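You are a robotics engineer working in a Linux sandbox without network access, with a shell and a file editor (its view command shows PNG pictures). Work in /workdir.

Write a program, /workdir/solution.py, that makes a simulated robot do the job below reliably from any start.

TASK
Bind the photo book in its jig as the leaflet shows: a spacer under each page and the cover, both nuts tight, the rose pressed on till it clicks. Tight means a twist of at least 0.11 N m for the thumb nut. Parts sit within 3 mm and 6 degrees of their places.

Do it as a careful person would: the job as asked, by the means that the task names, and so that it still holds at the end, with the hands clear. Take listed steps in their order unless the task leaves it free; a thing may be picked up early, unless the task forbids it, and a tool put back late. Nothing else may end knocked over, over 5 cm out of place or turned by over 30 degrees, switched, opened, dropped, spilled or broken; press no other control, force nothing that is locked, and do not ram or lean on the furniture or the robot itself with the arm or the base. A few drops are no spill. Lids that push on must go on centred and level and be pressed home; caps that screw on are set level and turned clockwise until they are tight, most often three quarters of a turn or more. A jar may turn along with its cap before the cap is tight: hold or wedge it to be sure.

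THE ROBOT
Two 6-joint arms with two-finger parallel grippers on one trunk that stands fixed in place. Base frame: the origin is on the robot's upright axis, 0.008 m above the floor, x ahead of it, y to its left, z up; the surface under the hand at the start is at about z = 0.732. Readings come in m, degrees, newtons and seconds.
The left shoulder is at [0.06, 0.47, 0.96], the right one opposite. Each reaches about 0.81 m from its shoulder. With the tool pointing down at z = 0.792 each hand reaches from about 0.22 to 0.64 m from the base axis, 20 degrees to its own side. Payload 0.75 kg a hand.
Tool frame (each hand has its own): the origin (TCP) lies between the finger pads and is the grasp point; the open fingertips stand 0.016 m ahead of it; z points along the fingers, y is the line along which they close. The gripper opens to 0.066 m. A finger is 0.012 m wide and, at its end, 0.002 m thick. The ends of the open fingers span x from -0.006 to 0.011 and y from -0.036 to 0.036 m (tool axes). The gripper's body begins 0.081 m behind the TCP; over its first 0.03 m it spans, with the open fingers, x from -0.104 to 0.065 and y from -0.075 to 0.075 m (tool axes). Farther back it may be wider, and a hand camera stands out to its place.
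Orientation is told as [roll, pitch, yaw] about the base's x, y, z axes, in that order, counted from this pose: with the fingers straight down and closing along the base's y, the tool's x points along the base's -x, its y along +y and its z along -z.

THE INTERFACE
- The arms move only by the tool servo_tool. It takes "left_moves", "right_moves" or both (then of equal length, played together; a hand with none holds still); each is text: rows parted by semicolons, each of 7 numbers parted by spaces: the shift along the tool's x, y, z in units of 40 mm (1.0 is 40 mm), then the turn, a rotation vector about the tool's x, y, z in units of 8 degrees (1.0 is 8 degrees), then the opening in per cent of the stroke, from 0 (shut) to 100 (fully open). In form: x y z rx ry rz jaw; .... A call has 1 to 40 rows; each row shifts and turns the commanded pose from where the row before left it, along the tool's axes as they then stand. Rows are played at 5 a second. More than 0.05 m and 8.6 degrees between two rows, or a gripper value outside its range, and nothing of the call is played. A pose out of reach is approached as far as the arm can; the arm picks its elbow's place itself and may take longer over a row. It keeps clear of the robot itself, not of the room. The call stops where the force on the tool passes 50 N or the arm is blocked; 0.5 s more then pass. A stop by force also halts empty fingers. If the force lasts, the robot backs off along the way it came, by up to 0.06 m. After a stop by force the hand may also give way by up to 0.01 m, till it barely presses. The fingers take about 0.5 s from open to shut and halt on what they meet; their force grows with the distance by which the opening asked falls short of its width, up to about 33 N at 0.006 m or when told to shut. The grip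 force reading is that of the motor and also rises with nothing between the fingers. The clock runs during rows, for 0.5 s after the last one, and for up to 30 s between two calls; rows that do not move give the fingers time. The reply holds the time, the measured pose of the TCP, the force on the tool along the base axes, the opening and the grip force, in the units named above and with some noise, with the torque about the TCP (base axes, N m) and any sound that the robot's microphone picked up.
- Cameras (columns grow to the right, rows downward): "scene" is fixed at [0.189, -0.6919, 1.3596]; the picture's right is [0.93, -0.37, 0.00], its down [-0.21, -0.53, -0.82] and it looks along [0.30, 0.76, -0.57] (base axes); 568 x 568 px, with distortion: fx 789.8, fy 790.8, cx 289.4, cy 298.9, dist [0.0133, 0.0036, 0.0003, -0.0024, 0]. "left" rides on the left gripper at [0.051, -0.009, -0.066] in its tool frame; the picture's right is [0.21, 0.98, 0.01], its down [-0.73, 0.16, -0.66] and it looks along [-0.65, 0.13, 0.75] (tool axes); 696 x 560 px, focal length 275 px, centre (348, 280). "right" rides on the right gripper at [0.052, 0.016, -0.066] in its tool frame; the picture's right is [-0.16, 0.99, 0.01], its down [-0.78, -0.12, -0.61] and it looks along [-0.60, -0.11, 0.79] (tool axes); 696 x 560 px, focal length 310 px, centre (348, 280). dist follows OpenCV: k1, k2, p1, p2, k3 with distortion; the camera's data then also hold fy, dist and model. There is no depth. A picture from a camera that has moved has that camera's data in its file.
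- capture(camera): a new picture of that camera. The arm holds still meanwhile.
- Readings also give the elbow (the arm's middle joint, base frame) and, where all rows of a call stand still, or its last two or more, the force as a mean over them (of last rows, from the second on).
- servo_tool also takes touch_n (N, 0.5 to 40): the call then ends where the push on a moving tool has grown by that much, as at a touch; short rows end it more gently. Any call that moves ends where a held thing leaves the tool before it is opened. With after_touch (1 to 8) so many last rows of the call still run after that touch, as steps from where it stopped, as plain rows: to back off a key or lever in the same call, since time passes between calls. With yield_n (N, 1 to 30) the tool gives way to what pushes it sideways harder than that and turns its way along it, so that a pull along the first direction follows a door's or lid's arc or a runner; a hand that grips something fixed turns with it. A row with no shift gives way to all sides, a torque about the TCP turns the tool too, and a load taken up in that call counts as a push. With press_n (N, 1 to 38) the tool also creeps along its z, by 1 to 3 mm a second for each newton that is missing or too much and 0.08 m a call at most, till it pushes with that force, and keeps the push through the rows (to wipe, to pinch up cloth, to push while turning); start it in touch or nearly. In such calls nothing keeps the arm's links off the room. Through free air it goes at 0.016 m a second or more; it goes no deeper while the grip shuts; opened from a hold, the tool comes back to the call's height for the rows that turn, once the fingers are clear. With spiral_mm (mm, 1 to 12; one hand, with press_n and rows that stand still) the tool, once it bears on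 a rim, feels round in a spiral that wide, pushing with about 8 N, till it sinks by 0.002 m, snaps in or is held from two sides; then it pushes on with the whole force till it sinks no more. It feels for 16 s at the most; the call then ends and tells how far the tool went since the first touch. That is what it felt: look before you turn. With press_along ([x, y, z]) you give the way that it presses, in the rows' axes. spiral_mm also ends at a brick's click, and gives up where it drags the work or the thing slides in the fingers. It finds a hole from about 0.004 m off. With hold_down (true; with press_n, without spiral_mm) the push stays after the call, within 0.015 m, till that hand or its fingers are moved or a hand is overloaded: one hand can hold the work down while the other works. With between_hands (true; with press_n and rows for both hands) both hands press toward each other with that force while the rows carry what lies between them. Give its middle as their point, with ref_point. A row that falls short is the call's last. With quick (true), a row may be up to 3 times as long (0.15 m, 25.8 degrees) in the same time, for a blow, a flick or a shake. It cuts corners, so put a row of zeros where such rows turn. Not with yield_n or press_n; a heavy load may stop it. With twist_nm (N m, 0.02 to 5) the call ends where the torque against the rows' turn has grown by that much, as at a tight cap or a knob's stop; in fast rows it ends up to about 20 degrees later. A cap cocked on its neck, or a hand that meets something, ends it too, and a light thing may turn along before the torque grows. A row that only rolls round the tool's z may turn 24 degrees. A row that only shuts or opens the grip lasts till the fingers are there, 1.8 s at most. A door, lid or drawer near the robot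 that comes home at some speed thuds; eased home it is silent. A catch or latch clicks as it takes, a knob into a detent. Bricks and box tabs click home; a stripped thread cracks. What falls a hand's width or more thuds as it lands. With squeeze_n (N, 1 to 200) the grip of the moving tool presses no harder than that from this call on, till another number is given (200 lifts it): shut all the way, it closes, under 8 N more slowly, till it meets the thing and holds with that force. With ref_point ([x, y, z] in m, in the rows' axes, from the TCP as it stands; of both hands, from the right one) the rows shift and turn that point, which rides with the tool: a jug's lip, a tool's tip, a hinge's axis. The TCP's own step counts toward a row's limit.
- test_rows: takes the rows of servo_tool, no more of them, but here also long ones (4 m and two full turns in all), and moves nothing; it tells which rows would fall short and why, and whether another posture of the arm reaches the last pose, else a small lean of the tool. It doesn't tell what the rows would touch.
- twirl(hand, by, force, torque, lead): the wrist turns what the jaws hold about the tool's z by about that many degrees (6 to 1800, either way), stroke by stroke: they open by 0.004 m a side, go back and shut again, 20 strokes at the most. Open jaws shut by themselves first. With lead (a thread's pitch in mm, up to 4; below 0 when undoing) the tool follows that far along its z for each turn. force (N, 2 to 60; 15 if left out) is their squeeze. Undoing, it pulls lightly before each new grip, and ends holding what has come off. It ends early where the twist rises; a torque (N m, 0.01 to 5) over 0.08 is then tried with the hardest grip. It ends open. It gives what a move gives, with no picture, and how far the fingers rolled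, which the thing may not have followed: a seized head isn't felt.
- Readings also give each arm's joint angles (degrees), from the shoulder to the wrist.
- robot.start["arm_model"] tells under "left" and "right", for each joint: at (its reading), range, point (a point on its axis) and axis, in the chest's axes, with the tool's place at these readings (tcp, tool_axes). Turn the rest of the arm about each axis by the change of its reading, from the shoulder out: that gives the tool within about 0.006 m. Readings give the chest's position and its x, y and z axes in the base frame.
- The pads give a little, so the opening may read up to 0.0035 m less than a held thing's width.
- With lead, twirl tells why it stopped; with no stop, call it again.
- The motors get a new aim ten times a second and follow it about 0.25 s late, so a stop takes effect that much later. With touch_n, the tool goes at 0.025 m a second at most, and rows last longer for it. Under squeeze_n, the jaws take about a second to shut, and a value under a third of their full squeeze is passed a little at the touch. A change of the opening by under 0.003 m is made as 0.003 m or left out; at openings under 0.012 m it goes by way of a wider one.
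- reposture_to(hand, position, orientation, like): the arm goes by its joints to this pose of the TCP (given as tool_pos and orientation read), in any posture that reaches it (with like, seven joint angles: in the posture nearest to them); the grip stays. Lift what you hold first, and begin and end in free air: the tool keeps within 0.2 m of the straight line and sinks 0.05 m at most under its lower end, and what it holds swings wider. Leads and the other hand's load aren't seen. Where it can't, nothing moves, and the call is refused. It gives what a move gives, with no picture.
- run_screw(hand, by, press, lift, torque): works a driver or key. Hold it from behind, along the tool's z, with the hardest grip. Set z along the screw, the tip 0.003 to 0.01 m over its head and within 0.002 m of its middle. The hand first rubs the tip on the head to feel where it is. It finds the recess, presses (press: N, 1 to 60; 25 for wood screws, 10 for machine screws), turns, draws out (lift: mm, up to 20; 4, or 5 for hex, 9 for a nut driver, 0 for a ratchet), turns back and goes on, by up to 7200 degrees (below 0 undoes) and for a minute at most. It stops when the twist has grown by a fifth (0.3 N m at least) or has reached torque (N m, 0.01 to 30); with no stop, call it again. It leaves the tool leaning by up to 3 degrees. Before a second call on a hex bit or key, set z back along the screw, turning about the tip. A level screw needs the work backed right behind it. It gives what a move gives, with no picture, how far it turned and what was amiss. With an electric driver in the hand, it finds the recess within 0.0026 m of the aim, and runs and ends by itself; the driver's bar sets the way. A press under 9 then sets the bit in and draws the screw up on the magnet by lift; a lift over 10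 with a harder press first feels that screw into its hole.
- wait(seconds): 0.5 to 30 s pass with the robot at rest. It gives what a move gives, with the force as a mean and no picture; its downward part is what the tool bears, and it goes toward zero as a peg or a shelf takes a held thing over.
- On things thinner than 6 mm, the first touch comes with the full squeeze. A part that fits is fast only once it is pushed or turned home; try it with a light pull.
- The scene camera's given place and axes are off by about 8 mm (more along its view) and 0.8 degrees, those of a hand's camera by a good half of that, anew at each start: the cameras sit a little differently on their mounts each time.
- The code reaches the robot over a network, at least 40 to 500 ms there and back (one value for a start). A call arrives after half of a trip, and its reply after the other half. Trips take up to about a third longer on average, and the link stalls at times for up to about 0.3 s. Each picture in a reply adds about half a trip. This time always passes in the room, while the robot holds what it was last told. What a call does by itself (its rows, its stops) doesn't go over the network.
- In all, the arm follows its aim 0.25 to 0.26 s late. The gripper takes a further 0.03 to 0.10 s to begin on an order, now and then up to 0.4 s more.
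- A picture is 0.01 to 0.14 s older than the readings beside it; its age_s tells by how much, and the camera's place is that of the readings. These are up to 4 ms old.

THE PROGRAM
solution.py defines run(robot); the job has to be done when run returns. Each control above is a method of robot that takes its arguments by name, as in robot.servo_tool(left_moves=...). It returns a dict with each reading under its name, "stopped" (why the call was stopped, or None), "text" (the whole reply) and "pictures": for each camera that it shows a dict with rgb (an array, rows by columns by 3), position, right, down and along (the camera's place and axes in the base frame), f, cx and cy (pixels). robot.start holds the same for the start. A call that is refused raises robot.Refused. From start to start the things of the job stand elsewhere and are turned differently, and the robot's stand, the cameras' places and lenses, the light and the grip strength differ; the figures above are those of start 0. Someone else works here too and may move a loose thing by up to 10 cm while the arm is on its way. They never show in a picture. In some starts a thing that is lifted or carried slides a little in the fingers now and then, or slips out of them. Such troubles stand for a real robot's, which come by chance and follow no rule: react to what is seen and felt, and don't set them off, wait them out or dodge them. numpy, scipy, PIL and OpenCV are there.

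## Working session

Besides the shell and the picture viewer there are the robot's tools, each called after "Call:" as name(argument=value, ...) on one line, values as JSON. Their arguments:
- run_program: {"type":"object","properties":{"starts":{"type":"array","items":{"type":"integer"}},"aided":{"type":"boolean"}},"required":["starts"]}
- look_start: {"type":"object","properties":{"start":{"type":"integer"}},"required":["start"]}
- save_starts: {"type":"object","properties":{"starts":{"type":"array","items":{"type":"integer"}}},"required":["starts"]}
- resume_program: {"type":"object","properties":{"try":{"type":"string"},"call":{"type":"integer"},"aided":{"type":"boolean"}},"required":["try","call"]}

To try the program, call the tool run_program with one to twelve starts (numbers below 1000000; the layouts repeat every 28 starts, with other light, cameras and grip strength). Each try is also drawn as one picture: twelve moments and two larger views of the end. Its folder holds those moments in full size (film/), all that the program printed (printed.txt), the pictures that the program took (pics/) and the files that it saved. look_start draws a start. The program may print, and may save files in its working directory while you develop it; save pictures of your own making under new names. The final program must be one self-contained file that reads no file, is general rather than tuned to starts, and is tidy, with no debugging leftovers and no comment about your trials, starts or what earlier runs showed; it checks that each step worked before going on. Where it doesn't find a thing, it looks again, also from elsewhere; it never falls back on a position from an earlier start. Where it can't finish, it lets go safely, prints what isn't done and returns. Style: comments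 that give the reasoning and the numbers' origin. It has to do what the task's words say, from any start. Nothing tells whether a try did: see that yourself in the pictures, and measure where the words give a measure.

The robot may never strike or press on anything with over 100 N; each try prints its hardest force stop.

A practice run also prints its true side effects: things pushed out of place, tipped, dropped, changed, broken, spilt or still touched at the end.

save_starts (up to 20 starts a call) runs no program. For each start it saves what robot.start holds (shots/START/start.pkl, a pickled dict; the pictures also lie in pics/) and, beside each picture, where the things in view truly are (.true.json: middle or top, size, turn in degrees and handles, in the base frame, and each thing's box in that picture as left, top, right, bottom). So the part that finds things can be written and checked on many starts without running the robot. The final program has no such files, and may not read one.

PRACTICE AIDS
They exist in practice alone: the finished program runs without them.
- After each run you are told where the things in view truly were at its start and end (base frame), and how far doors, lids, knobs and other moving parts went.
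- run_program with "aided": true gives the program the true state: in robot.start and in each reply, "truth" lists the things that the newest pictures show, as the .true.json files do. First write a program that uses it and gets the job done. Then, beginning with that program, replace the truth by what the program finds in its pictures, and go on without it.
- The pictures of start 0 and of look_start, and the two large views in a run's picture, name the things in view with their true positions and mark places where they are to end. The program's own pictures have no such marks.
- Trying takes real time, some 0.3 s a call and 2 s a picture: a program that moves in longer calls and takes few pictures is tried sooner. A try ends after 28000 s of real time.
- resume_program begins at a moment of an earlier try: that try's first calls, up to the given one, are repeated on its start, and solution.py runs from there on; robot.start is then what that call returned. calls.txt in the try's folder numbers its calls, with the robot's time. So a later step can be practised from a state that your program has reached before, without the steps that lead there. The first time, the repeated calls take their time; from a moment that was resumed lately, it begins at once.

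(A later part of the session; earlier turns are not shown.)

View /workdir/v/a.png

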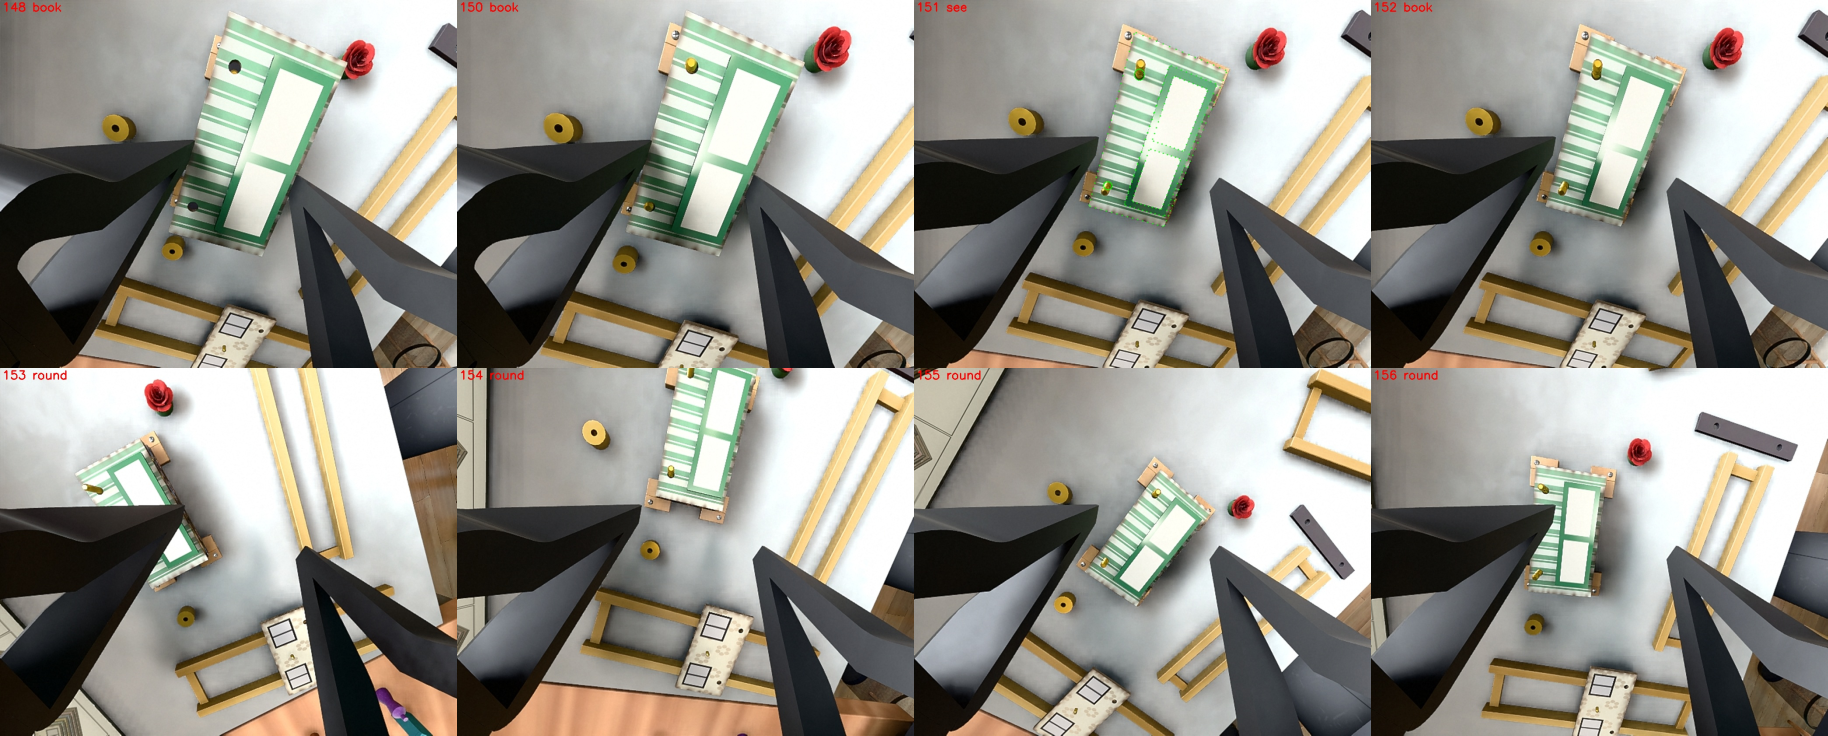

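```bash
cd /workdir && ls && wc -l src/*.py && cat src/d_arm.py
```

```text
__pycache__
an12.py
build.sh
cal
cal.lock
cal18.py
cal5.pkl
chk.py
dev.py
dist.py
e10.py
e11.py
e12.py
e13.py
e14.py
e3.py
e4.py
e5.py
e6.py
e7.py
e8.py
e9.py
ed.py
exp2.py
exp2r.py
fake.py
fing.py
fitk.py
g.sh
h.py
hy.py
hy2.py
hy3.py
hy4.py
inj.py
jigpx.py
kf.py
kf2.py
kin.py
lag.py
lay.py
log.pkl
mc.py
meas.py
mem.txt
mkres.sh
mkstate.py
mont.py
o1
o2
pics
replay.py
res.py
rows.pkl
runs
sfm.py
shots
simarm.py
sm.py
solution.py
src
src_bak21
src_bak31
src_bak32
src_bak33
src_bak34
src_bak36
src_bak38
src_bak40
st7.py
start0
state2.pkl
stiff.py
t.py
t2.py
t20.py
t21.py
t22.py
t23.py
t24.py
t25.py
t26.py
t27.py
t28.py
t29.py
t3.py
t30.py
t31.py
t32.py
t4.py
t5.py
t6.py
t7.py
t8.py
t9.py
th.py
top.py
tq.py
tr.py
tw.py
tws.py
v
   181 src/a_kin.py
   168 src/b_view.py
   135 src/c_fit.py
   263 src/d_arm.py
    46 src/e_survey.py
    53 src/f_parts.py
   173 src/g_seek.py
   432 src/h_plan.py
   389 src/i_hand.py
    47 src/j_leaf.py
   225 src/k_job.py
  2112 total
# ------------------------------------------------------------------------------ motion

DOWN = np.diag([-1.0, 1.0, -1.0])       # the tool's axes at roll = pitch = yaw = 0
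STROKE = 66 * MM
ROUNDING = np.array([0.03 * MM] * 3 + [0.03 * DEG] * 3)     # readings come in 0.1 mm and 0.1 degrees
# Joint ranges, a little inside arm_model's, and clear of the stretched elbow and wrist.
LOWEST = np.array([-150, -40, 24, -150, 12, -172]) * DEG
HIGHEST = np.array([150, 69, 150, 150, 122, 172]) * DEG
STEADY_ELBOW = 45 * DEG                 # any straighter, and the rows' scatter makes the hand bob by millimetres
ROLL_FRICTION = 0.035                   # N m that the wrist reads when it rolls freely

# The gripper's outermost points in the tool's frame: motor housing, rail and camera.
BODY = np.array([[x, y * s, z] for s in (1, -1) for x, y, z in (
    (-98, 21, -95), (-108, 21, -120), (-65, 21, -90), (-35, 75, -75), (20, 75, -75), (70, 28, -66))]) * MM
TIPS = np.array([[-1.7, 0, 16.2], [8.1, 0, 16.2]]) * MM     # the corners of a fingertip
BEAM_FRONT, BEAM_TOP = 0.18, 0.89       # the beam under the shoulders (by test_rows), and room for open fingers


def tool_axes(yaw, tilt):
    """Fingers down, then leant about the line they close along; tilt > 0 raises the camera."""
    return rz(yaw) @ DOWN @ ry(tilt)


def room(q):
    """How far a posture is from the nearest end of a joint's range; below 0 it is past it."""
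    return np.minimum(q - LOWEST, HIGHEST - q).min(-1)


class Slack:
    """Kalman filter for the play between each joint's aim and its reading.

    Friction holds a soft joint still until its aim is some way off: (aim - reading) lies in
    a band, and at the band's edge while the joint turns. At the shoulder that band is worth
    2 cm of height. A motor's torque tells where in the band its joint stands. The state is
    the bands' middles, their half widths, the chance error of the pose last commanded, and
    the places in the bands where the torques read zero, six numbers each.
    """

    # Figures of this type of arm, from sweeping each joint to and fro.
    SCATTER = np.array([0.44 * MM] * 3 + [0.18 * DEG] * 3)          # its repeatability
    HALF = np.array([0.16, 0.88, 0.38, 0.14, 0.2, 0.14]) * DEG
    SOFT = np.array([0, 0.27, 0.35, 1.2, 0.64, 0]) * DEG            # per N m
    TORQUE_DOUBT = np.array([9, 0.1, 0.06, 0.02, 0.045, 9]) * DEG   # waist and roll drown in noise

    def __init__(self):
        self.x = np.r_[np.zeros(6), self.HALF, np.zeros(12)]
        self.P = np.diag(np.r_[1.5 * self.HALF, 0.2 * self.HALF, self.SCATTER, 0.3 * self.HALF] ** 2)

    def age(self, travel, kept):
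        """The bands drift as the posture changes (rad); a move keeps a share of the chance error."""
        keep = np.r_[np.ones(12), kept, np.ones(6)]
        drift = np.r_[self.HALF * [0.1, 0.3, 0.3, 0.3, 0.5, 0.3], self.HALF * 0.05, np.zeros(6), self.HALF * 0.05]
        fresh = travel * drift ** 2 + (1 - keep ** 2) * np.tile(self.SCATTER, 4) ** 2
        self.x *= keep
        self.P = self.P * np.outer(keep, keep) + np.diag(fresh)

    def learn(self, lag, ways, torques, to_joints):
        """ways is 1 or -1 for each joint that was last dragged forward or back, else 0."""
        one, none = np.eye(6), np.zeros((6, 6))
        rounding = (to_joints * ROUNDING) @ (to_joints * ROUNDING).T
        self.weigh(np.c_[one, none, to_joints, one], lag - self.SOFT * torques, rounding + np.diag(self.TORQUE_DOUBT ** 2))
        place = (lag - self.x[:6] - to_joints @ self.x[12:18]) / self.x[6:12]
        ways = np.where(abs(place) > 1, np.sign(place), ways)
        used = (ways * place > 0.6) | ((ways != 0) & (self.SOFT == 0))
        doubt = rounding + np.diag((0.3 * np.minimum(self.HALF, 0.3 * DEG)) ** 2)
        self.weigh(np.c_[one, np.diag(ways), to_joints, none][used], lag[used], doubt[used][:, used])
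        self.x[6:12] = np.maximum(self.x[6:12], 0.4 * self.HALF)

    def weigh(self, H, measured, doubt):
        S = H @ self.P @ H.T + doubt
        gain = np.linalg.solve(S, H @ self.P).T
        self.x += gain @ (measured - H @ self.x)
        self.P -= gain @ S @ gain.T


class Arm:
    """Moves one arm so that its readings, not its commands, arrive where they should."""

    def __init__(self, robot, side):
        self.robot, self.side = robot, side
        self.sign = 1 if side == "left" else -1
        self.chain = Chain(robot.start, side)
        self.slack, self.dice, self.heard = Slack(), np.random.default_rng(0), ""
        self.read(robot.start)
        self.command, self.jaw = self.chain.forward(self.q), self.opening
        self.leaflet = np.array([-1, 0, 0, 1.0])        # its plane, once that has been seen

    def read(self, reply):
        axes = Rotation.from_euler("xyz", reply[self.side + "_orientation"], degrees=True).as_matrix()
        self.q = self.chain.backward(pose(reply[self.side + "_tool_pos"], axes @ DOWN))
        self.opening = reply[self.side + "_opening"]
        self.heard += str(reply.get("heard", ""))
        self.reply = reply
        if "heard" in reply: log('  HEARD',reply['heard'],reply['t']) #DBG

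    @property
    def T(self):
        return self.chain.tool(self.q)

    @property
    def aim(self):
        return self.chain.backward(self.command)

    def torques(self):
        """The motors' torques. The torque reading sums up the wrist's; the force then gives the rest."""
        J = self.chain.jacobian(self.q)
        force = -np.array(self.reply[self.side + "_contact_force"])
        wrist = -np.linalg.solve(J[3:, 3:], self.reply[self.side + "_torque"])
        return J.T @ np.r_[force, np.linalg.solve(J[3:, 3:].T, wrist - J[:3, 3:].T @ force)]

    def twist(self):
        """The torque against a clockwise turn about the vertical, from the roll joint, whose friction is least."""
        return (self.torques()[5] - ROLL_FRICTION) / np.linalg.solve(self.chain.jacobian(self.q)[3:, 3:], -UP)[2]

    def play(self, poses):
        """Sends commanded poses as rows, which the robot takes to 0.1 mm and 0.01 degrees."""
        rows, before = [], []
        for T in poses:
            step = gap(self.command, T)
            for left in range(1 + int(max(norm(step[:3]) / (44 * MM), norm(step[3:]) / (8 * DEG))), 0, -1):
                before.append(self.command)
                move = inv(self.command) @ T
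                shift = np.round(move[:3, 3] / left / MM, 1)
                turn = np.round(turn_of(move[:3, :3]) / left / DEG, 2)
                self.command = self.command @ pose(shift * MM, rot(turn * DEG))
                numbers = [*shift / 40, *turn / 8, np.clip(100 * self.jaw / STROKE, 0, 100)]
                rows.append(" ".join(f"{n:.5f}" for n in numbers))
        for first in range(0, len(rows), 40):
            moves = {self.side + "_moves": ";".join(rows[first:first + 40])}
            try:
                self.read(self.robot.servo_tool(**moves))
            except self.robot.Refused as refusal:
                self.command = before[first]
                raise Trouble(f"a move was refused: {refusal}") from refusal
            CALLS[0]+=1 #DBG
            if self.reply["stopped"] or "out of reach" in self.reply["text"]:
                self.command = self.chain.forward(self.q)       # the robot starts anew from here
                raise Trouble(f"the {self.side} arm stopped short: {self.reply['stopped'] or 'out of reach'}")

    def follow(self, path, learn=True, force=0):
        """Leads the readings along a path of postures, each aim ahead by its joint's play.

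        With a force it bears down meanwhile. Each joint gets just its share of that, or the
        hand would slide outward.
        """
        # Every row scatters anew, which shakes a slow joint ahead by about that scatter.
        to_joints = np.linalg.inv(self.chain.jacobian(path[-1]))
        shaken = np.minimum(norm(to_joints * Slack.SCATTER), 0.6 * self.slack.x[6:12])
        middle, half = self.slack.x[:6], self.slack.x[6:12] - shaken
        first, last, lag, ways, poses = self.q, self.q, middle, np.zeros(6), []
        for q in path:
            turning = abs(q - last) > 0.05 * DEG
            ways = np.where(turning, np.sign(q - last), ways)
            lag = np.where(turning, middle + ways * half, lag)
            last = np.where(turning, q, last)
            poses.append(self.chain.forward(q + lag - force * Slack.SOFT * self.chain.jacobian(q)[2]))
        self.slack.age(norm((last - first)[:3]) + norm((last - first)[3:]) / 4, np.zeros(6))
        self.play(poses + poses[-1:])
        if learn:
            self.slack.learn(self.aim - self.q, ways * (Slack.SOFT > 0), self.torques(), to_joints)

    def posture(self, T):
        q = self.chain.reading(T)
        if room(q) < min(room(self.q), 0) - 3 * DEG:
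            raise Trouble(f"a pose is out of the {self.side} arm's reach")
        return q

    def travel(self, T):
        """Goes a long way to a true pose, turning about the vertical so that a held part stays level."""
        here, q = self.T, self.posture(T)
        R = T[:3, :3] @ here[:3, :3].T
        unwound = (q - self.q) @ [1, 0, 0, -0.5, 0, -1]     # the way round that the wrist's range allows
        yaw = unwound + wrap(np.arctan2(R[1, 0] - R[0, 1], R[0, 0] + R[1, 1]) - unwound)
        step = np.r_[T[:3, 3] - here[:3, 3], turn_of(rz(-yaw) @ R)]

        def ways(bows, shares):
            poses = np.array([[nudged(nudged(here, s * step), np.r_[0, 0, 0, UP * s * yaw]) for s in shares]] * len(bows))
            poses[..., :3, 3] += bows[:, None] * np.sin(np.pi * shares)[:, None]
            return poses

        # The way bows aside, no farther than it takes to stay in reach and clear of the walls.
        bows = np.array([far * rz(k * 30 * DEG)[0] for far in np.arange(0, 0.27, 0.02) for k in range(12)])
        poses = ways(bows, np.linspace(0, 1, 30))
        margins = [(room(self.chain.reading(poses, q)) / DEG, 2), (self.from_walls(poses) / (4 * MM), 6)]
        short = sum(np.maximum(min(m[0, 0], m[0, -1], enough) - m.min(1), 0) for m, enough in margins)
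        bow = bows[np.argmin(short + 5 * norm(bows))]
        rows = max((norm(step[:3]) + 2 * norm(bow)) / (25 * MM), np.max(abs(q - self.q)) / (5 * DEG))
        if norm(bow): log('      bow',bow/MM,'%.1f'%short.min()) #DBG
        self.follow([self.chain.reading(P) for P in ways(bow[None], eased(rows))[0]])

    def from_walls(self, T):
        """How far the gripper is from the leaflet and from the robot's own beam, for one pose or many."""
        points = np.r_[BODY, TIPS[:1]] @ T[..., :3, :3].swapaxes(-1, -2) + T[..., None, :3, 3]
        beam = np.maximum(points[..., 0] - BEAM_FRONT, points[..., 2] - BEAM_TOP)
        return np.minimum(beam, points @ self.leaflet[:3] + self.leaflet[3]).min(-1)

    def glide(self, T, learn=True):
        """Goes straight to a true pose, to a millimetre or two."""
        here, step = self.T, gap(self.T, T)
        shares = eased(max(norm(step[:3]) / (8 * MM), norm(step[3:]) / (4 * DEG)))
        self.follow([self.posture(nudged(here, s * step)) for s in shares], learn)

    def nudge(self, T, learn=True):
        """One small correction toward a true pose.

        It only shifts the command, since a turn would add its own scatter. Shifts are tried
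        on many likely versions of the joints' play, and the one that does best is sent.
        """
        J = self.chain.jacobian(self.q)
        to_joints, wanted = np.linalg.inv(J), gap(self.T, T)
        self.slack.age(0.01, np.repeat([0.45, 0.995], 3))
        x = self.dice.multivariate_normal(np.zeros(24), self.slack.P, 40, check_valid="ignore")
        x = self.slack.x + np.r_[x, -x]
        pull = self.aim - self.q - x[:, :6] - x[:, 12:18] @ to_joints.T
        weights = np.array([1, 1, 0.4, 15 * MM, 15 * MM, 35 * MM])     # a turn counts by its lever
        best = self.dice.normal(size=(20, 3)) * [4 * MM, 4 * MM, 10 * MM] + wanted[:3]
        for _ in range(6):
            shifts = self.dice.multivariate_normal(best.mean(0), 2 * np.cov(best.T), 250, check_valid="ignore")
            drive = pull + (shifts @ to_joints[:, :3].T)[:, None]
            moved = drive - np.clip(drive, -x[:, 6:12], x[:, 6:12])
            best = shifts[np.argsort(np.sum(((moved @ J.T - wanted) * weights) ** 2, (1, 2)))[:20]]
        before = self.q
        self.play([nudged(self.command, np.r_[best[0], 0, 0, 0])] * 2)
        if learn:
            dragged = abs(self.q - before) > 0.02 * DEG + 4.5 * norm(to_joints * ROUNDING)
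            self.slack.learn(self.aim - self.q, np.sign(self.q - before) * dragged, self.torques(), to_joints)

    def home_in(self, T, within, points=((0, 0, 0),), tries=12, height=1.5 * MM):
        """Nudges until these points of the tool's frame are that near their places, seen from above."""
        for count in range(tries + 1):
            miss = put(self.T, points) - put(T, points)
            if norm(miss[:, :2]).max() < within and abs(miss[:, 2].mean()) < height:
                log('      home',count,gap(T,self.T)/U) #DBG
                return True
            if count % 4 == 1 and norm(gap(self.T, T)[3:]) > 0.9 * DEG:
                self.glide(T)
            elif count < tries:
                self.nudge(T)
        log('      nohome',gap(T,self.T)/U) #DBG
        return False

    def bear_down(self, q, force):
        """Pushes straight down at posture q, with at least that force."""
        torques = -force * self.chain.jacobian(q)[2]
        lag = self.slack.x[:6] + np.clip(torques / 0.2, -1, 1) * self.slack.x[6:12] + Slack.SOFT * torques
        self.play([self.chain.forward(q + lag)] * 2)

    def set_jaw(self, width):
        self.jaw = min(width, STROKE)
        self.play([self.command])

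    def look(self):
        reply = self.robot.capture(camera=self.side)
        self.heard += str(reply.get("heard", ""))
        CALLS[0]+=1 #DBG
        return View(self.chain, reply["pictures"][self.side], self.opening)


def eased(rows):
    """Shares of a move, from above 0 to 1, that begin and end slowly so that nothing swings over."""
    return (1 - np.cos(np.linspace(0, np.pi, 6 + int(rows))[1:])) / 2
```

```bash
cd /workdir && cat src/i_hand.py
```

```text
# ---------------------------------------------------------------------------- handling

CARRY = 14                              # mm above the posts, or above what has been set on them
TIGHT = 0.11                            # N m, as the task asks
TWIST_DOUBT = 0.02                      # N m: the scatter of a mean of three twist readings


class Hand:
    """What one arm does with the parts: each step is watched by its own camera."""

    def __init__(self, arm, bench):
        self.arm, self.bench = arm, bench
        self.part = self.hold = None    # what it holds, and that part's pose in the tool's frame

    def size(self, table, part=None):
        return table[(part or self.part).kind] * self.bench.mm

    def aloft(self, T):
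        """T at the height where the fingertips and what they hold clear everything."""
        low = put(T, TIPS)
        if self.part:
            low = np.r_[low, put(T @ self.hold, SHAPES[self.part.kind].rows[:, :3] * self.bench.mm)]
        standing = [p for p in self.bench.bound + self.bench.loose if p is not self.part and self.bench.on_book(p)]
        top = max([self.bench.at(0, 0, POST_TOP)[2, 3]] + [p.T[2, 3] for p in standing])
        if self.part in self.bench.bound:       # the whole book only has to clear its jig
            top = self.bench.table
        return raised(T, top + CARRY * MM - low[:, 2].min())

    def rise(self):
        here = self.arm.T
        if self.aloft(here)[2, 3] > here[2, 3] + 3 * MM:
            self.arm.glide(self.aloft(here))

    def holes(self):
        """The mouths of the held part's holes, in its own frame."""
        kind = self.part.kind
        holes = [(0, 0)] if kind in ROUND else [(HOLE_X * s, HOLE_Y * (kind != "spacer")) for s in SIDES]
        return np.array([(*hole, -THICKNESS[kind]) for hole in holes]) * self.bench.mm

    def holding(self):
        """The opening reads up to 3.5 mm less than a held part's width; a skewed grip is wider."""
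        return self.part is not None and self.arm.jaw == 0 and abs(self.arm.opening - self.size(WIDTH)) < 6 * MM

    def see_hold(self):
        """Measures how the part sits in the fingers, since it may slide at any time."""
        view = self.arm.look()
        if not self.holding():
            raise Trouble("the part is not in the fingers")
        kind = self.part.kind
        fit = refit([view], kind, view.tool @ self.hold, self.bench.scale, [2, 1.5, 1.5, 1.5, 3, 1.5])
        log('    hold',gap(view.tool@self.hold,fit.T)/U,'q%.2f'%fit.quality,'op%.1f'%(self.arm.opening/MM));snap(view,'hold',[(SHAPES[kind],fit.T)],self.bench.scale) #DBG
        if fit.quality < LEAST_QUALITY[kind] - GLARE:
            raise Trouble("the part cannot be made out in the fingers")
        self.hold, self.part.T = inv(view.tool) @ fit.T, fit.T
        view.hide(self.bench.outline(self.part))
        return view

    def see_part(self, part):
        """Measures a part from close by, and its loose neighbours as well."""
        view, bench = self.arm.look(), self.bench
        if part in bench.bound:
            bench.hide_all_above(part, view)
        for other in [part] + [p for p in bench.loose if p is not part and norm(p.T[:3, 3] - part.T[:3, 3]) < 0.05]:
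            fit = refit([view], other.kind, other.T, bench.scale, [2, 2, 1, 1, 1, 1.5])
            if other is part: log('    see',other.name,gap(other.T,fit.T)/U,'z%.2f'%((fit.T[2,3]-bench.book[2,3])/bench.mm),'q%.2f'%fit.quality);snap(view,'see',[(SHAPES[part.kind],fit.T)],bench.scale) #DBG
            if fit.quality > LEAST_QUALITY[other.kind] + (-GLARE if other is part else 0.08):
                other.T, other.lost = bench.stood(other.kind, fit.T), False
            elif other is part:
                part.lost = True
                raise Trouble("the part is no longer where it was")
        view.hide(bench.outline(part))
        return view

    def reach_down(self, T, height, within):
        """Lowers the fingers to T from exactly above it. Returns how far they stay short."""
        self.arm.home_in(raised(T, height), within, TIPS)
        self.arm.home_in(T, 2.5 * MM, TIPS, 6, 0.7 * MM)
        return self.arm.T[2, 3] - T[2, 3]

    def shove(self, plan):
        arm, part = self.arm, plan.part

        def along(share, height=0):
            return pose(share * plan.shift + height * UP) @ plan.tool

        arm.jaw, part.lost = plan.opening, True
        arm.travel(self.aloft(plan.tool))
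        arm.glide(along(0, 20 * MM))
        if self.reach_down(plan.tool, 17 * MM, MM) > 5 * MM:
            part.snags.append(put(arm.T, TIPS.mean(0)))
            raise Trouble("the fingers did not get down to the part")
        if part.leans:
            arm.set_jaw(0)
            arm.glide(along(1), learn=False)
            # If it was pinched by its faces it now stands on its edge, and a finger brushes it over.
            arm.set_jaw(plan.opening)
            arm.glide(along(1, 8 * MM))
            arm.glide(along(2.2, 8 * MM))
        else:
            if part.kind in BOARDS:     # its edge is only 3 mm high, so the height is checked at every step
                for share in np.linspace(0, 1, 7)[1:]:
                    arm.home_in(along(share), 3 * MM, TIPS, 3, MM)
            else:
                arm.glide(along(1), learn=False)
            arm.glide(along(0.8, 2 * MM))
        part.T = pose(plan.shift * 0.75) @ part.T
        self.rise()

    def pick(self, part, grip):
        arm, bench = self.arm, self.bench
        width = self.size(WIDTH, part)
        arm.jaw = min(width + 30 * MM, STROKE)
        arm.travel(self.aloft(part.T @ grip))
        self.see_part(part)
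        spare = bench.clearance(part, part.T @ grip, part in bench.bound) * MM
        if spare < 1.5 * MM:
            raise Trouble("there is no room for the fingers")
        play = np.clip(spare / 2, 1.6 * MM, 4 * MM)      # between each pad and the part
        arm.jaw = width + 2 * play
        depth = -put(grip, TIPS)[:, 2].min()
        arm.glide(raised(part.T @ grip, depth + 13 * MM))
        self.see_part(part)
        # The heights are good to about a millimetre, so what holds the fingers up may also be the mat.
        leeway = (3 if part.kind in ROUND else 1.5) * MM + len(part.snags) * 0.6 * MM
        if self.reach_down(part.T @ grip, depth + 3 * MM, play / 3) > leeway:
            part.snags += list(put(arm.T, [TIPS.mean(0) + [0, side * arm.opening / 2, 0] for side in SIDES]))
            raise Trouble("the fingers did not get down beside the part")
        self.part, self.hold = part, inv(arm.T) @ part.T
        self.hold[1, 3] = inv(grip)[1, 3]               # the fingers centre it
        self.taken = part.T, self.hold
        arm.set_jaw(0)
        log('    shut',state(arm)) #DBG
        if not self.holding():
            raise Trouble("the fingers did not close on the part")
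        self.rise()
        if part in bench.loose:
            self.see_hold()

    def lower(self, T):
        """Lowers the held part to T in short steps, and gives up where something holds it up.

        Before that it is eased to and fro: the first spacer's end can catch on the jig's corner,
        and so can any side of the whole book.
        """
        arm, tool, stride = self.arm, T @ inv(self.hold), 8 * MM
        easing = [T[:3, 0] * x * MM for x in (0, 0, 1.5, -1.5, 0)]
        if self.part in self.bench.bound:
            stride, easing = 3 * MM, easing + [round_about(k) * (3 + k / 3) for k in range(1, 13)]
        while easing and (left := arm.T[2, 3] - tool[2, 3]) > 0.9 * MM:
            arm.nudge(pose(easing[0] + UP * max(left - stride, 0)) @ tool, learn=False)
            if left<9*MM or len(easing)<5: log('      lower',gap(tool,arm.T)/U) #DBG
            if arm.T[2, 3] - tool[2, 3] > left - 1.5 * MM:
                easing.pop(0)

    def let_go(self):
        """Opens only a little at first: a page's frame is 7 mm from the spacer."""
        arm = self.arm
        arm.set_jaw(arm.opening + 5.5 * MM)
        self.part.T, self.part = arm.T @ self.hold, None
        self.rise()
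        arm.set_jaw(STROKE)

    def put_down(self, T, measure=True):
        arm, part = self.arm, self.part
        arm.travel(self.aloft(T @ inv(self.hold)))
        if measure:
            self.see_hold()
        above = raised(T @ inv(self.hold), 10 * MM)
        arm.glide(above)
        arm.home_in(above, (0.7 if part in self.bench.bound else 3) * MM, put(self.hold, self.holes()))
        self.lower(T)
        self.let_go()
        self.see_part(part)

    def release(self):
        """Opens fingers that carry nothing. A part that has left them has to be sought anew."""
        if self.part and not self.holding():
            self.part.T, self.part.lost, self.part = self.arm.T @ self.hold, True, None
        if self.part is None and self.arm.jaw == 0:
            self.arm.set_jaw(self.arm.opening + 6 * MM)

    def put_back(self):
        """Lets go just where the part was taken, which is in reach however it has slid."""
        if self.part:
            place, self.hold = self.taken
            self.put_down(place, measure=False)

    def see_book(self, view):
        """The book lies loose in its jig, so it is measured anew before each part goes on."""
        bench, board, free = self.bench, self.bench.board, view.free.copy()
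        bench.hide_all_above(board, view)
        level = [0.4 * MM, 0.1 * DEG, 0.1 * DEG]

        def board_near(T):
            return Fit([view], SHAPES[board.kind], T, bench.scale, [2 * MM, 2 * MM, *level, DEG, 1e-4], (2.5, 1.5, 1, 0.7))

        rough = board_near(board.T)
        if 0.12 < rough.quality < 0.75:
            # It is in view, but not just there: a stretched arm may be off by a centimetre.
            shifts = np.array(list(product(range(-10, 11, 2), range(-6, 7, 3), [0]))) * MM
            best = max((board_near(board.T @ pose(shift)) for shift in shifts), key=lambda fit: fit.quality)
            rough = best if best.matched > 0.72 and best.quality > rough.quality + 0.08 else rough
        log('    book',gap(board.T,rough.T)/U,'q%.2f'%rough.quality) #DBG
        if rough.quality < 0.6:
            snap(view,'book',[(SHAPES[board.kind],rough.T)],bench.scale) #DBG
            return False
        bench.shift_book(levelled(rough.T @ inv(board.T) @ bench.book))
        if bench.bare_posts:
            # A board has 0.4 mm of play on the posts, so they are fitted by themselves as well.
            view.free = free
            bare = Shape([], [(x, y, r, max(low, bench.height), top, 0) for x, y, r, low, top, _ in POSTS if np.sign(x) in bench.bare_posts])
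            starts = [bench.book] + [pose([*rough.T[:2, 3], bench.book[2, 3]] + 0.4 * MM * rz(k * 90 * DEG)[0], rz(heading(rough.T)))
                                     for k in range(4)]
            spread = [0.4 * MM, 0.4 * MM, 0.1 * MM, *level[1:], 0.4 * DEG, 1e-4]
            fine = max((Fit([view], bare, T, bench.scale, spread, (1, 0.7)) for T in starts), key=lambda fit: fit.quality)
            log('    posts',(gap(bench.book,fine.T)/U)[[0,1,5]],'q%.2f'%fine.quality,'%.2f'%fine.seen);self.part or snap(view,'book',[(SHAPES[board.kind],rough.T),(bare,fine.T)],bench.scale) #DBG
            if fine.quality > 0.6:
                bench.shift_book(levelled(fine.T))
                board.T = levelled(rough.T)
        return True

    def see_on_book(self, part):
        """Measures a part and the book under it from one picture. Tells whether the book was made out."""
        view = self.see_part(part)
        measured, seen = part.T, self.see_book(view)
        part.T = measured               # it does not shift again with the book
        return seen

    def thread(self, slant):
        """Sets the held part's holes over the posts, or the rose over its peg, and slides it down."""
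        arm, bench, part, kind = self.arm, self.bench, self.part, self.part.kind
        holes = self.holes()
        way = ((PEG_HEIGHT if kind == "rose" else POST_TOP - bench.height) - ROUND.get(kind, 0)) * bench.mm
        enough = (1.6 if kind in ROUND else 3.8) * MM       # a board has to be past the tapered tips

        def tool(height):
            return raised(bench.place(kind) @ slant, way + height) @ inv(self.hold)

        def hover():
            arm.glide(tool(7 * MM))
            return self.see_book(self.see_hold())

        arm.travel(self.aloft(tool(0)))
        book_seen = hover()
        for attempt in range(9):
            if attempt % 2:
                # The miss may have shifted the book. From in front, the part does not hide it.
                grip = inv(self.hold)
                aside = [-np.sign(grip[0, 0]) * 30 * MM - grip[0, 3], -WIDTH[kind] * MM - 12 * MM, 0]
                self.rise()
                arm.travel(self.toward(self.aloft(tool(0)), bench.book[:3, :3] @ aside))
                self.see_book(self.see_hold())
                arm.travel(self.aloft(tool(0)))
                book_seen = hover()
            arm.home_in(pose(round_about(attempt // 2)) @ tool(2 * MM), 0.5 * MM, put(self.hold, holes), height=1.2 * MM)
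            # Short steps keep the push light, or it would tip the book. They slant inward,
            # since a hand that is held up gives way outward by a third of the step.
            inward, stalls = -rz(arm.q[0])[:, 0], 0
            while (height := arm.T[2, 3] - tool(0)[2, 3]) > -enough - 0.8 * MM and stalls < (4 if height > -0.6 * MM else 8):
                step = min(2.5 * MM, max(1.2 * MM, 2 * MM - height))
                aim = inward * step / 3 + round_about(attempt // 2 + max(stalls - 1, 0) * (height < -0.6 * MM))
                arm.nudge(pose(aim) @ tool(min(height, 0) - step), learn=height > 1.5 * MM and not stalls)
                log('      in',gap(tool(0),arm.T)/U) #DBG
                stalls += arm.T[2, 3] - tool(0)[2, 3] > height - 0.6 * MM
            # A nut that has caught the thread must not be drawn back, or the whole book comes with it.
            # So a push that surely overcomes the joints' friction settles whether it is on.
            for force in (1, 3) * (kind == "nut"):
                if arm.T[2, 3] > tool(-2.5 * MM)[2, 3]:
                    arm.bear_down(arm.posture(tool(-2 * MM)), force)
                    log('      bear',force,gap(tool(0),arm.T)/U) #DBG
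            self.see_book(self.see_hold())
            depths = (put(tool(0) @ self.hold, holes) - put(arm.T @ self.hold, holes))[:, 2]
            if depths.min() > enough:
                if kind not in ROUND:
                    self.lower(bench.place(kind) @ slant)
                self.let_go()
                self.see_on_book(part)
                part.lost = not bench.in_place(part)
                return
            log('    MISSED',depths/MM) #DBG
            if depths.max() < -4 * MM:
                raise Trouble("the posts stand higher than they did")
            lowest = arm.T
            if not hover() and book_seen and depths.max() > enough:
                arm.glide(lowest, learn=False)
                self.let_go()
                part.lost = True
                raise Trouble("the part has jammed on one post, and the book came up with it")
        raise Trouble("the part did not go on")

    def turn_nut(self, nut, stroke):
        """Screws a nut down, stroke by stroke, and returns the twist (N m) that it bore at the end."""
        arm, bench = self.arm, self.bench
        width, middle = self.size(WIDTH, nut), [inv(stroke.grip)[:3, 3]]

        def tool(turn):
            return pose(nut.T[:3, 3], rz(turn)) @ stroke.grip

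        def borne():
            """Less the readings' doubt. Pads that lean far slip from flat to flat, with one peak in a stroke."""
            return max(np.mean(twists[-3:]) - 3 * TWIST_DOUBT, twists[-1] / 3, np.mean(peaks[-10:]) - TWIST_DOUBT)

        arm.jaw, twists, peaks, book_seen = width + 12 * MM, [0] * 3, [0] * 10, False
        arm.travel(self.aloft(tool(stroke.first)))
        self.see_part(nut)
        arm.glide(raised(tool(stroke.first), 2 * MM))
        # The thread takes five turns; beyond eight something is amiss.
        for _ in range(int(8 * 360 * DEG / (stroke.first - stroke.last)) + 4):
            turn, seen_before = stroke.first, book_seen
            book_seen = self.see_on_book(nut)
            if seen_before and not book_seen:
                raise Trouble("the book does not lie as it did")
            arm.home_in(tool(turn), 0.8 * MM, middle, 7)
            level = arm.T[2, 3] - tool(turn)[2, 3]
            if not -2.3 * MM < level < 4 * MM:          # the tips would scrape the cover, or barely hold
                arm.glide(raised(tool(turn), 2 * MM))
                continue
            arm.set_jaw(0)
            if abs(arm.opening - width) > 4 * MM:
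                raise Trouble("the fingers did not close on the nut")
            L=[];n0=len(twists) #DBG
            peaks.append(0)
            while turn > stroke.last + 3 * DEG and borne() < TIGHT:
                off, snug = gap(raised(tool(turn), level), arm.T), max(twists[-5:]) > 0.07
                if snug and norm(off[:2]) > 2 * MM and turn < stroke.first:
                    break               # the pads are rolling off the nut
                if off[2] > 2.5 * MM:
                    break               # lifted by 6 mm, the book would leave its jig
                # So the hand aims a little low and bears down. Small errors are left alone, so that
                # joints which need not turn stay still.
                force = 2.5 + np.clip(off[2] / MM, -1, 2)
                kept = np.r_[off[:2] * (1 if norm(off[:2]) < MM else 0.3), level - MM, np.clip(off[3:5], -0.7 * DEG, 0.7 * DEG), 0]
                left = turn - stroke.last
                step = left / np.ceil(left / ((9 if snug else 25) * DEG))
                arm.follow([arm.posture(nudged(tool(turn - s * step), kept)) for s in (0.2, 0.5, 0.8, 1)], False, force)
                turn -= step
                twists.append(arm.twist())
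                peaks[-1] = max(peaks[-1], twists[-1])
                HOOK(self,nut,twists,turn) #DBG
                L.append(gap(raised(tool(turn),level),arm.T)[:5]/U[:5]) #DBG
            L and log('    stroke',np.round(np.array(twists[n0:])*100).astype(int),'lv%.1f'%(level/MM),'lo',np.min(L,0).round(1),'hi',np.max(L,0).round(1),'op%.1f'%(arm.opening/MM),'proud %.1f'%(bench.proud(nut)/MM)) #DBG
            arm.set_jaw(width + 12 * MM)
            if borne() >= TIGHT:
                break
            back = stroke.first - turn
            arm.follow([arm.posture(raised(tool(turn + s * back), MM)) for s in eased(back / (9 * DEG))])
        self.rise()
        self.see_on_book(nut)
        return borne()

    def press_rose(self, rose):
        """Presses on the rose with the shut fingertips, harder and harder until it snaps home."""
        arm = self.arm
        tilt = np.arcsin(arm.T[2, 0])
        touch = grip_pose(0, heading(arm.T @ pose(R=ry(-tilt) @ DOWN)), tilt, 0)
        arm.travel(self.aloft(rose.T @ touch))
        self.see_part(rose)
        arm.set_jaw(0)
        arm.glide(raised(rose.T @ touch, 5 * MM))
        arm.home_in(raised(rose.T @ touch, 1.5 * MM), 0.8 * MM, TIPS)
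        q = arm.posture(raised(rose.T @ touch, -MM))
        for force in range(1, 26, 3):           # with the joints' friction, that is short of the 50 N stop
            if "snap" not in arm.heard:
                arm.bear_down(q, force)
                log('      press',force,gap(rose.T@touch,arm.T)/U,state(arm)) #DBG
        self.rise()
        arm.set_jaw(STROKE)
        self.see_part(rose)

    def toward(self, T, shift):
        """T shifted that far, or as far that way as the arm reaches and stays as exact as it is at T."""
        poses = [pose(share * shift) @ T for share in (1, 0.75, 0.5, 0.25, 0)]
        q = np.array([self.arm.chain.reading(P) for P in poses])
        bent = q[:, 2] - min(q[-1, 2], STEADY_ELBOW) + 3 * DEG
        return poses[np.argmax(np.minimum(np.minimum(room(q), bent), DEG))]

    def look_over_posts(self, tool):
        """A picture from straight above the posts, with the hand turned as it is to work there."""
        across = self.bench.book[:3, 1]
        self.arm.jaw = STROKE
        self.arm.travel(self.toward(raised(self.aloft(tool), 15 * MM), across * (across @ (self.bench.at(0, HOLE_Y, 0) - tool)[:3, 3])))
        return self.arm.look()


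def round_about(count):
    """No shift at first, then shifts of 0.7 mm, the tips' taper being 1 mm, in ever new directions."""
    return rz(count * 137 * DEG)[0] * 0.7 * MM * (count > 0)
```

```bash
cd /workdir && cat src/k_job.py
```

```text
# --------------------------------------------------------------------------------- job

# A fit to a picture that does not show what was expected may also end in a numerical error.
MISHAPS = (Trouble, ValueError, IndexError, ArithmeticError, cv2.error)


class Job:
    """Takes the steps in order, and after any trouble looks how things stand and tries again."""

    def __init__(self, robot):
        self.arms = [Arm(robot, side) for side in ("right", "left")]
        self.bench, self.hands, self.doubts = None, {}, []
        self.dice = np.random.default_rng(0)

    def persist(self, step, *about, tries=7):
        for _ in range(tries):
            try:
                return step(*about)
            except MISHAPS as trouble:
                print(f"Looking again, since {trouble}.")
                log('  TROUBLE',step.__name__,trouble) #DBG
                self.recover()
        raise Trouble(f"{tries} tries at it failed")

    def recover(self):
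        """Gets both hands empty and aloft; what one still holds goes back where it came from."""
        for hand in self.hands.values():
            for remedy in (hand.release, hand.rise, hand.put_back) * 2:
                try:
                    remedy()
                except MISHAPS as trouble:
                    print(f"Also, {trouble}.")
                    log('  ALSO',trouble) #DBG

    def use(self, arm):
        for other in self.arms:
            if other is not arm:
                park(other)
        return self.hands[arm]

    def get_bearings(self):
        """Calibrates the arms, finds the parts, and returns the pages' order."""
        views = survey(self.arms, self.dice)
        self.bench = Bench(views, calibrate([arm.chain for arm in self.arms], views))
        self.hands = {arm: Hand(arm, self.bench) for arm in self.arms}
        for arm in self.arms[::-1]:
            self.use(arm)
            views.append(look_at_leaflet(arm, self.bench))
        keep(self,views) #DBG
        order, plane = read_leaflet(views, self.bench)
        for arm in self.arms:
            arm.leaflet = plane
        return order

    def look_round(self, spot):
        """Close pictures of a spot from several sides, by the nearer arm."""
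        arm = min(self.arms, key=lambda a: norm(a.chain.shoulder - spot))
        self.use(arm).rise()
        arm.jaw = STROKE
        views = []
        for dx, dy, yaw in ((-0.05, 0, -20), (0, 0.05, -90), (0.03, -0.02, -130), (-0.02, -0.05, -70)):
            x, y = spot[:2] + [dx, dy * arm.sign] + self.dice.normal(size=2) * 0.01
            views.append(look_at(arm, x, y, yaw, 25, 0.17 + self.bench.table - TABLE_GUESS, self.bench.book[0, 3] + 0.07))
        for v in views: snap(v,'round') #DBG
        return views

    def search(self, name):
        """The loose parts of that name. A lost one is sought where it was, then over the whole bench."""
        bench = self.bench

        def parts():
            return [p for p in bench.loose if p.name == name]

        def seek(views):
            for height in {12, bench.height + 12}:      # on a rest or the mat, or fallen on the book
                bench.update(views, kind_of(name), height * MM, [p.T for p in parts()])

        for part in parts():
            if part.lost:
                seek(self.inspect() if bench.on_book(part) else self.look_round(part.T[:3, 3]))
        bench.loose = [p for p in bench.loose if not (p.lost and p.name == name)]
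        if not parts():
            seek(survey(self.arms, self.dice))
        return parts()

    def inspect(self):
        """Pictures of the book from several sides. If they show it out of its jig, it is first put back."""
        bench, board = self.bench, self.bench.board
        for _ in range(4):
            views = self.look_round(board.T[:3, 3])
            of_board = deepcopy(views)
            for view in of_board:
                bench.hide_all_above(board, view)
            fit = refit(of_board, board.kind, board.T, bench.scale, [3, 3, 2, 2, 2, 6])
            log('  inspect',gap(board.T,fit.T)/U,'q%.2f'%fit.quality,'seat',gap(bench.seat,fit.T@inv(board.seat))/U) #DBG
            if fit.quality < LEAST_QUALITY[board.kind]:
                return views            # a loose part covers it
            # What was last seen of its parts may be from before or after the book moved.
            for part in bench.bound[bench.bound.index(board):]:
                part.T = raised(bench.book @ part.seat, np.clip(bench.proud(part), 0, 5 * MM) * (part.kind in ROUND))
            board.snags = board.snags[-2:]
            bench.shift_book(fit.T @ inv(board.seat))
            if bench.book_seated():
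                bench.shift_book(levelled(bench.book))
                return views
            move = Move(bench, self.arms, board, bench.seat @ board.seat, self.dice)
            log('  RESEAT cost %.1f'%move.cost) #DBG
            if move.cost >= NEVER:
                return views            # a loose part is in the way
            hand = self.use(move.arm)
            hand.pick(board, move.grip)
            hand.put_down(move.to, measure=False)
        raise Trouble("the book does not go back into its jig")

    def clear_ground(self, stack):
        """Fetches a nut or the rose from behind the jig, where the stack would later bar the way."""
        future = self.bench.with_stack(stack)
        for name in ROUND:
            for part in self.search(name):
                if Move(future, self.arms, part, future.place(name), self.dice).cost > AWKWARD:
                    self.set_aside(part, future.place(name))

    def set_aside(self, part, goal):
        """Puts a part down elsewhere, where it lies well for its goal. Tells whether there is such a spot."""
        move = Move(self.bench, self.arms, part, goal, self.dice, must_stop=True)
        if move.cost < NEVER:
            self.carry_out(move)
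        return move.cost < NEVER

    def loosen(self, name, cost):
        """Shoves a flat part of that name, if that promises more than taking it as it lies, at this cost."""
        def best(parts):
            plans = [(Shove if name == "spacer" else Push)(self.bench, self.arms, p) for p in parts]
            return min((plan for plan in plans if plan.cost < min(cost, NEVER)), key=lambda plan: plan.cost, default=None)

        if name in ROUND or cost < AWKWARD or not best(self.search(name)):
            return False
        for part in self.search(name):
            part.lost = True            # they may have shifted as their neighbours were taken
        plan = best(self.search(name))
        if plan and not any(self.set_aside(other, self.bench.place(other.kind)) for other in plan.in_way):
            log('shove',name,plan.arm.side,'cost %.1f'%plan.cost,plan.part.leans,plan.part.T[:3,3]/MM,plan.shift/MM,'tilt %.0f'%(180-lean(plan.tool)/DEG)) #DBG
            plan.part.shoves += 1
            self.use(plan.arm).shove(plan)
        return True

    def mount(self, name):
        """Brings a part to its place on the book, putting it down on the way if need be."""
        bench = self.bench
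        for _ in range(6):
            parts = self.search(name)
            for part in filter(bench.in_place, parts):
                bench.bind(part)
                return part
            if not parts:
                raise Trouble(f"no {name} part is to be seen")
            # A book that has left its jig can only be put back once nothing lies on it.
            move = min((Move(bench, self.arms, p, bench.place(p.kind), self.dice, bench.on_book(p) and not bench.book_seated())
                        for p in list(filter(bench.on_book, parts)) or parts), key=lambda m: m.cost)
            if self.loosen(name, move.cost - move.least):
                continue
            if move.cost >= NEVER:
                move.part.lost = True
                raise Trouble(f"no hand can take the {name} part as it seems to lie")
            self.carry_out(move)
        raise Trouble(f"the {name} part does not sit in its place")

    def carry_out(self, move):
        log(move.part.name,move.arm.side,'cost %.1f'%move.cost,'STOP'*move.stop,move.part.T[:3,3]/MM,'tilt %.0f'%(180-lean(move.grip)/DEG),'u %.0f'%(move.grip[0,3]/MM),'t',move.arm.reply['t']) #DBG
        hand = self.use(move.arm)
        in_doubt = move.part.mishaps or not self.bench.book_seated()
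        if not move.stop and (in_doubt or not hand.see_book(hand.look_over_posts(move.tool))):
            self.inspect()
            self.use(move.arm)
        move.part.mishaps += 1
        hand.pick(move.part, move.grip)
        hand.hold = hand.hold @ inv(move.twin)
        if move.stop:
            hand.put_down(move.to)
            move.part.mishaps = 0
        else:
            hand.thread(move.slant)

    def tighten(self, nut):
        self.inspect()
        stroke = Stroke(self.bench, self.arms, nut)
        log('tighten',stroke.arm.side,'tilt %.0f'%(180-lean(stroke.grip)/DEG),'span %.0f'%((stroke.first-stroke.last)/DEG),'t',stroke.arm.reply['t']) #DBG
        twist = self.use(stroke.arm).turn_nut(nut, stroke)
        log('  twist %.3f proud %.2f'%(twist,self.bench.proud(nut)/MM)) #DBG
        if twist < TIGHT / 2 or self.bench.proud(nut) > 2 * MM:
            raise Trouble("the nut is not tight on the cover")
        if twist < TIGHT:               # it is as tight as this grip can make it
            self.doubts.append(f"the pads slip on a nut at about {twist:.2f} N m")

    def press(self, rose):
        arm = min(self.arms, key=lambda a: norm(a.T[:3, 3] - rose.T[:3, 3]))
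        self.use(arm).press_rose(rose)
        log('  rose proud %.2f'%(self.bench.proud(rose)/MM)) #DBG
        if "snap" not in arm.heard:
            raise Trouble("the rose has not clicked")


def run(robot):
    job, todo = Job(robot), ["the whole book"]
    try:
        order = job.persist(job.get_bearings, tries=3)
        todo = [name for board in order + ["cover"] for name in ("spacer", board)] + ["nut", "nut", "rose"]
        job.persist(job.clear_ground, todo[:-2])
        while todo:
            save(job,todo) #DBG
            part = job.persist(job.mount, todo[0])
            if part.kind in ROUND:
                job.persist(job.tighten if part.kind == "nut" else job.press, part, tries=4)
            todo.pop(0)
        job.persist(job.inspect)
        nuts = f"but {' and '.join(job.doubts)}" if job.doubts else "and both nuts are tight"
        print(f"The book is bound, the rose has clicked, {nuts}.")
    except Trouble as trouble:
        print(f"Not done: {', '.join(todo)} ({trouble}).")
    for arm in job.arms:
        try:
            park(arm)
        except MISHAPS as trouble:
            print(f"Not parked: {trouble}.")
```

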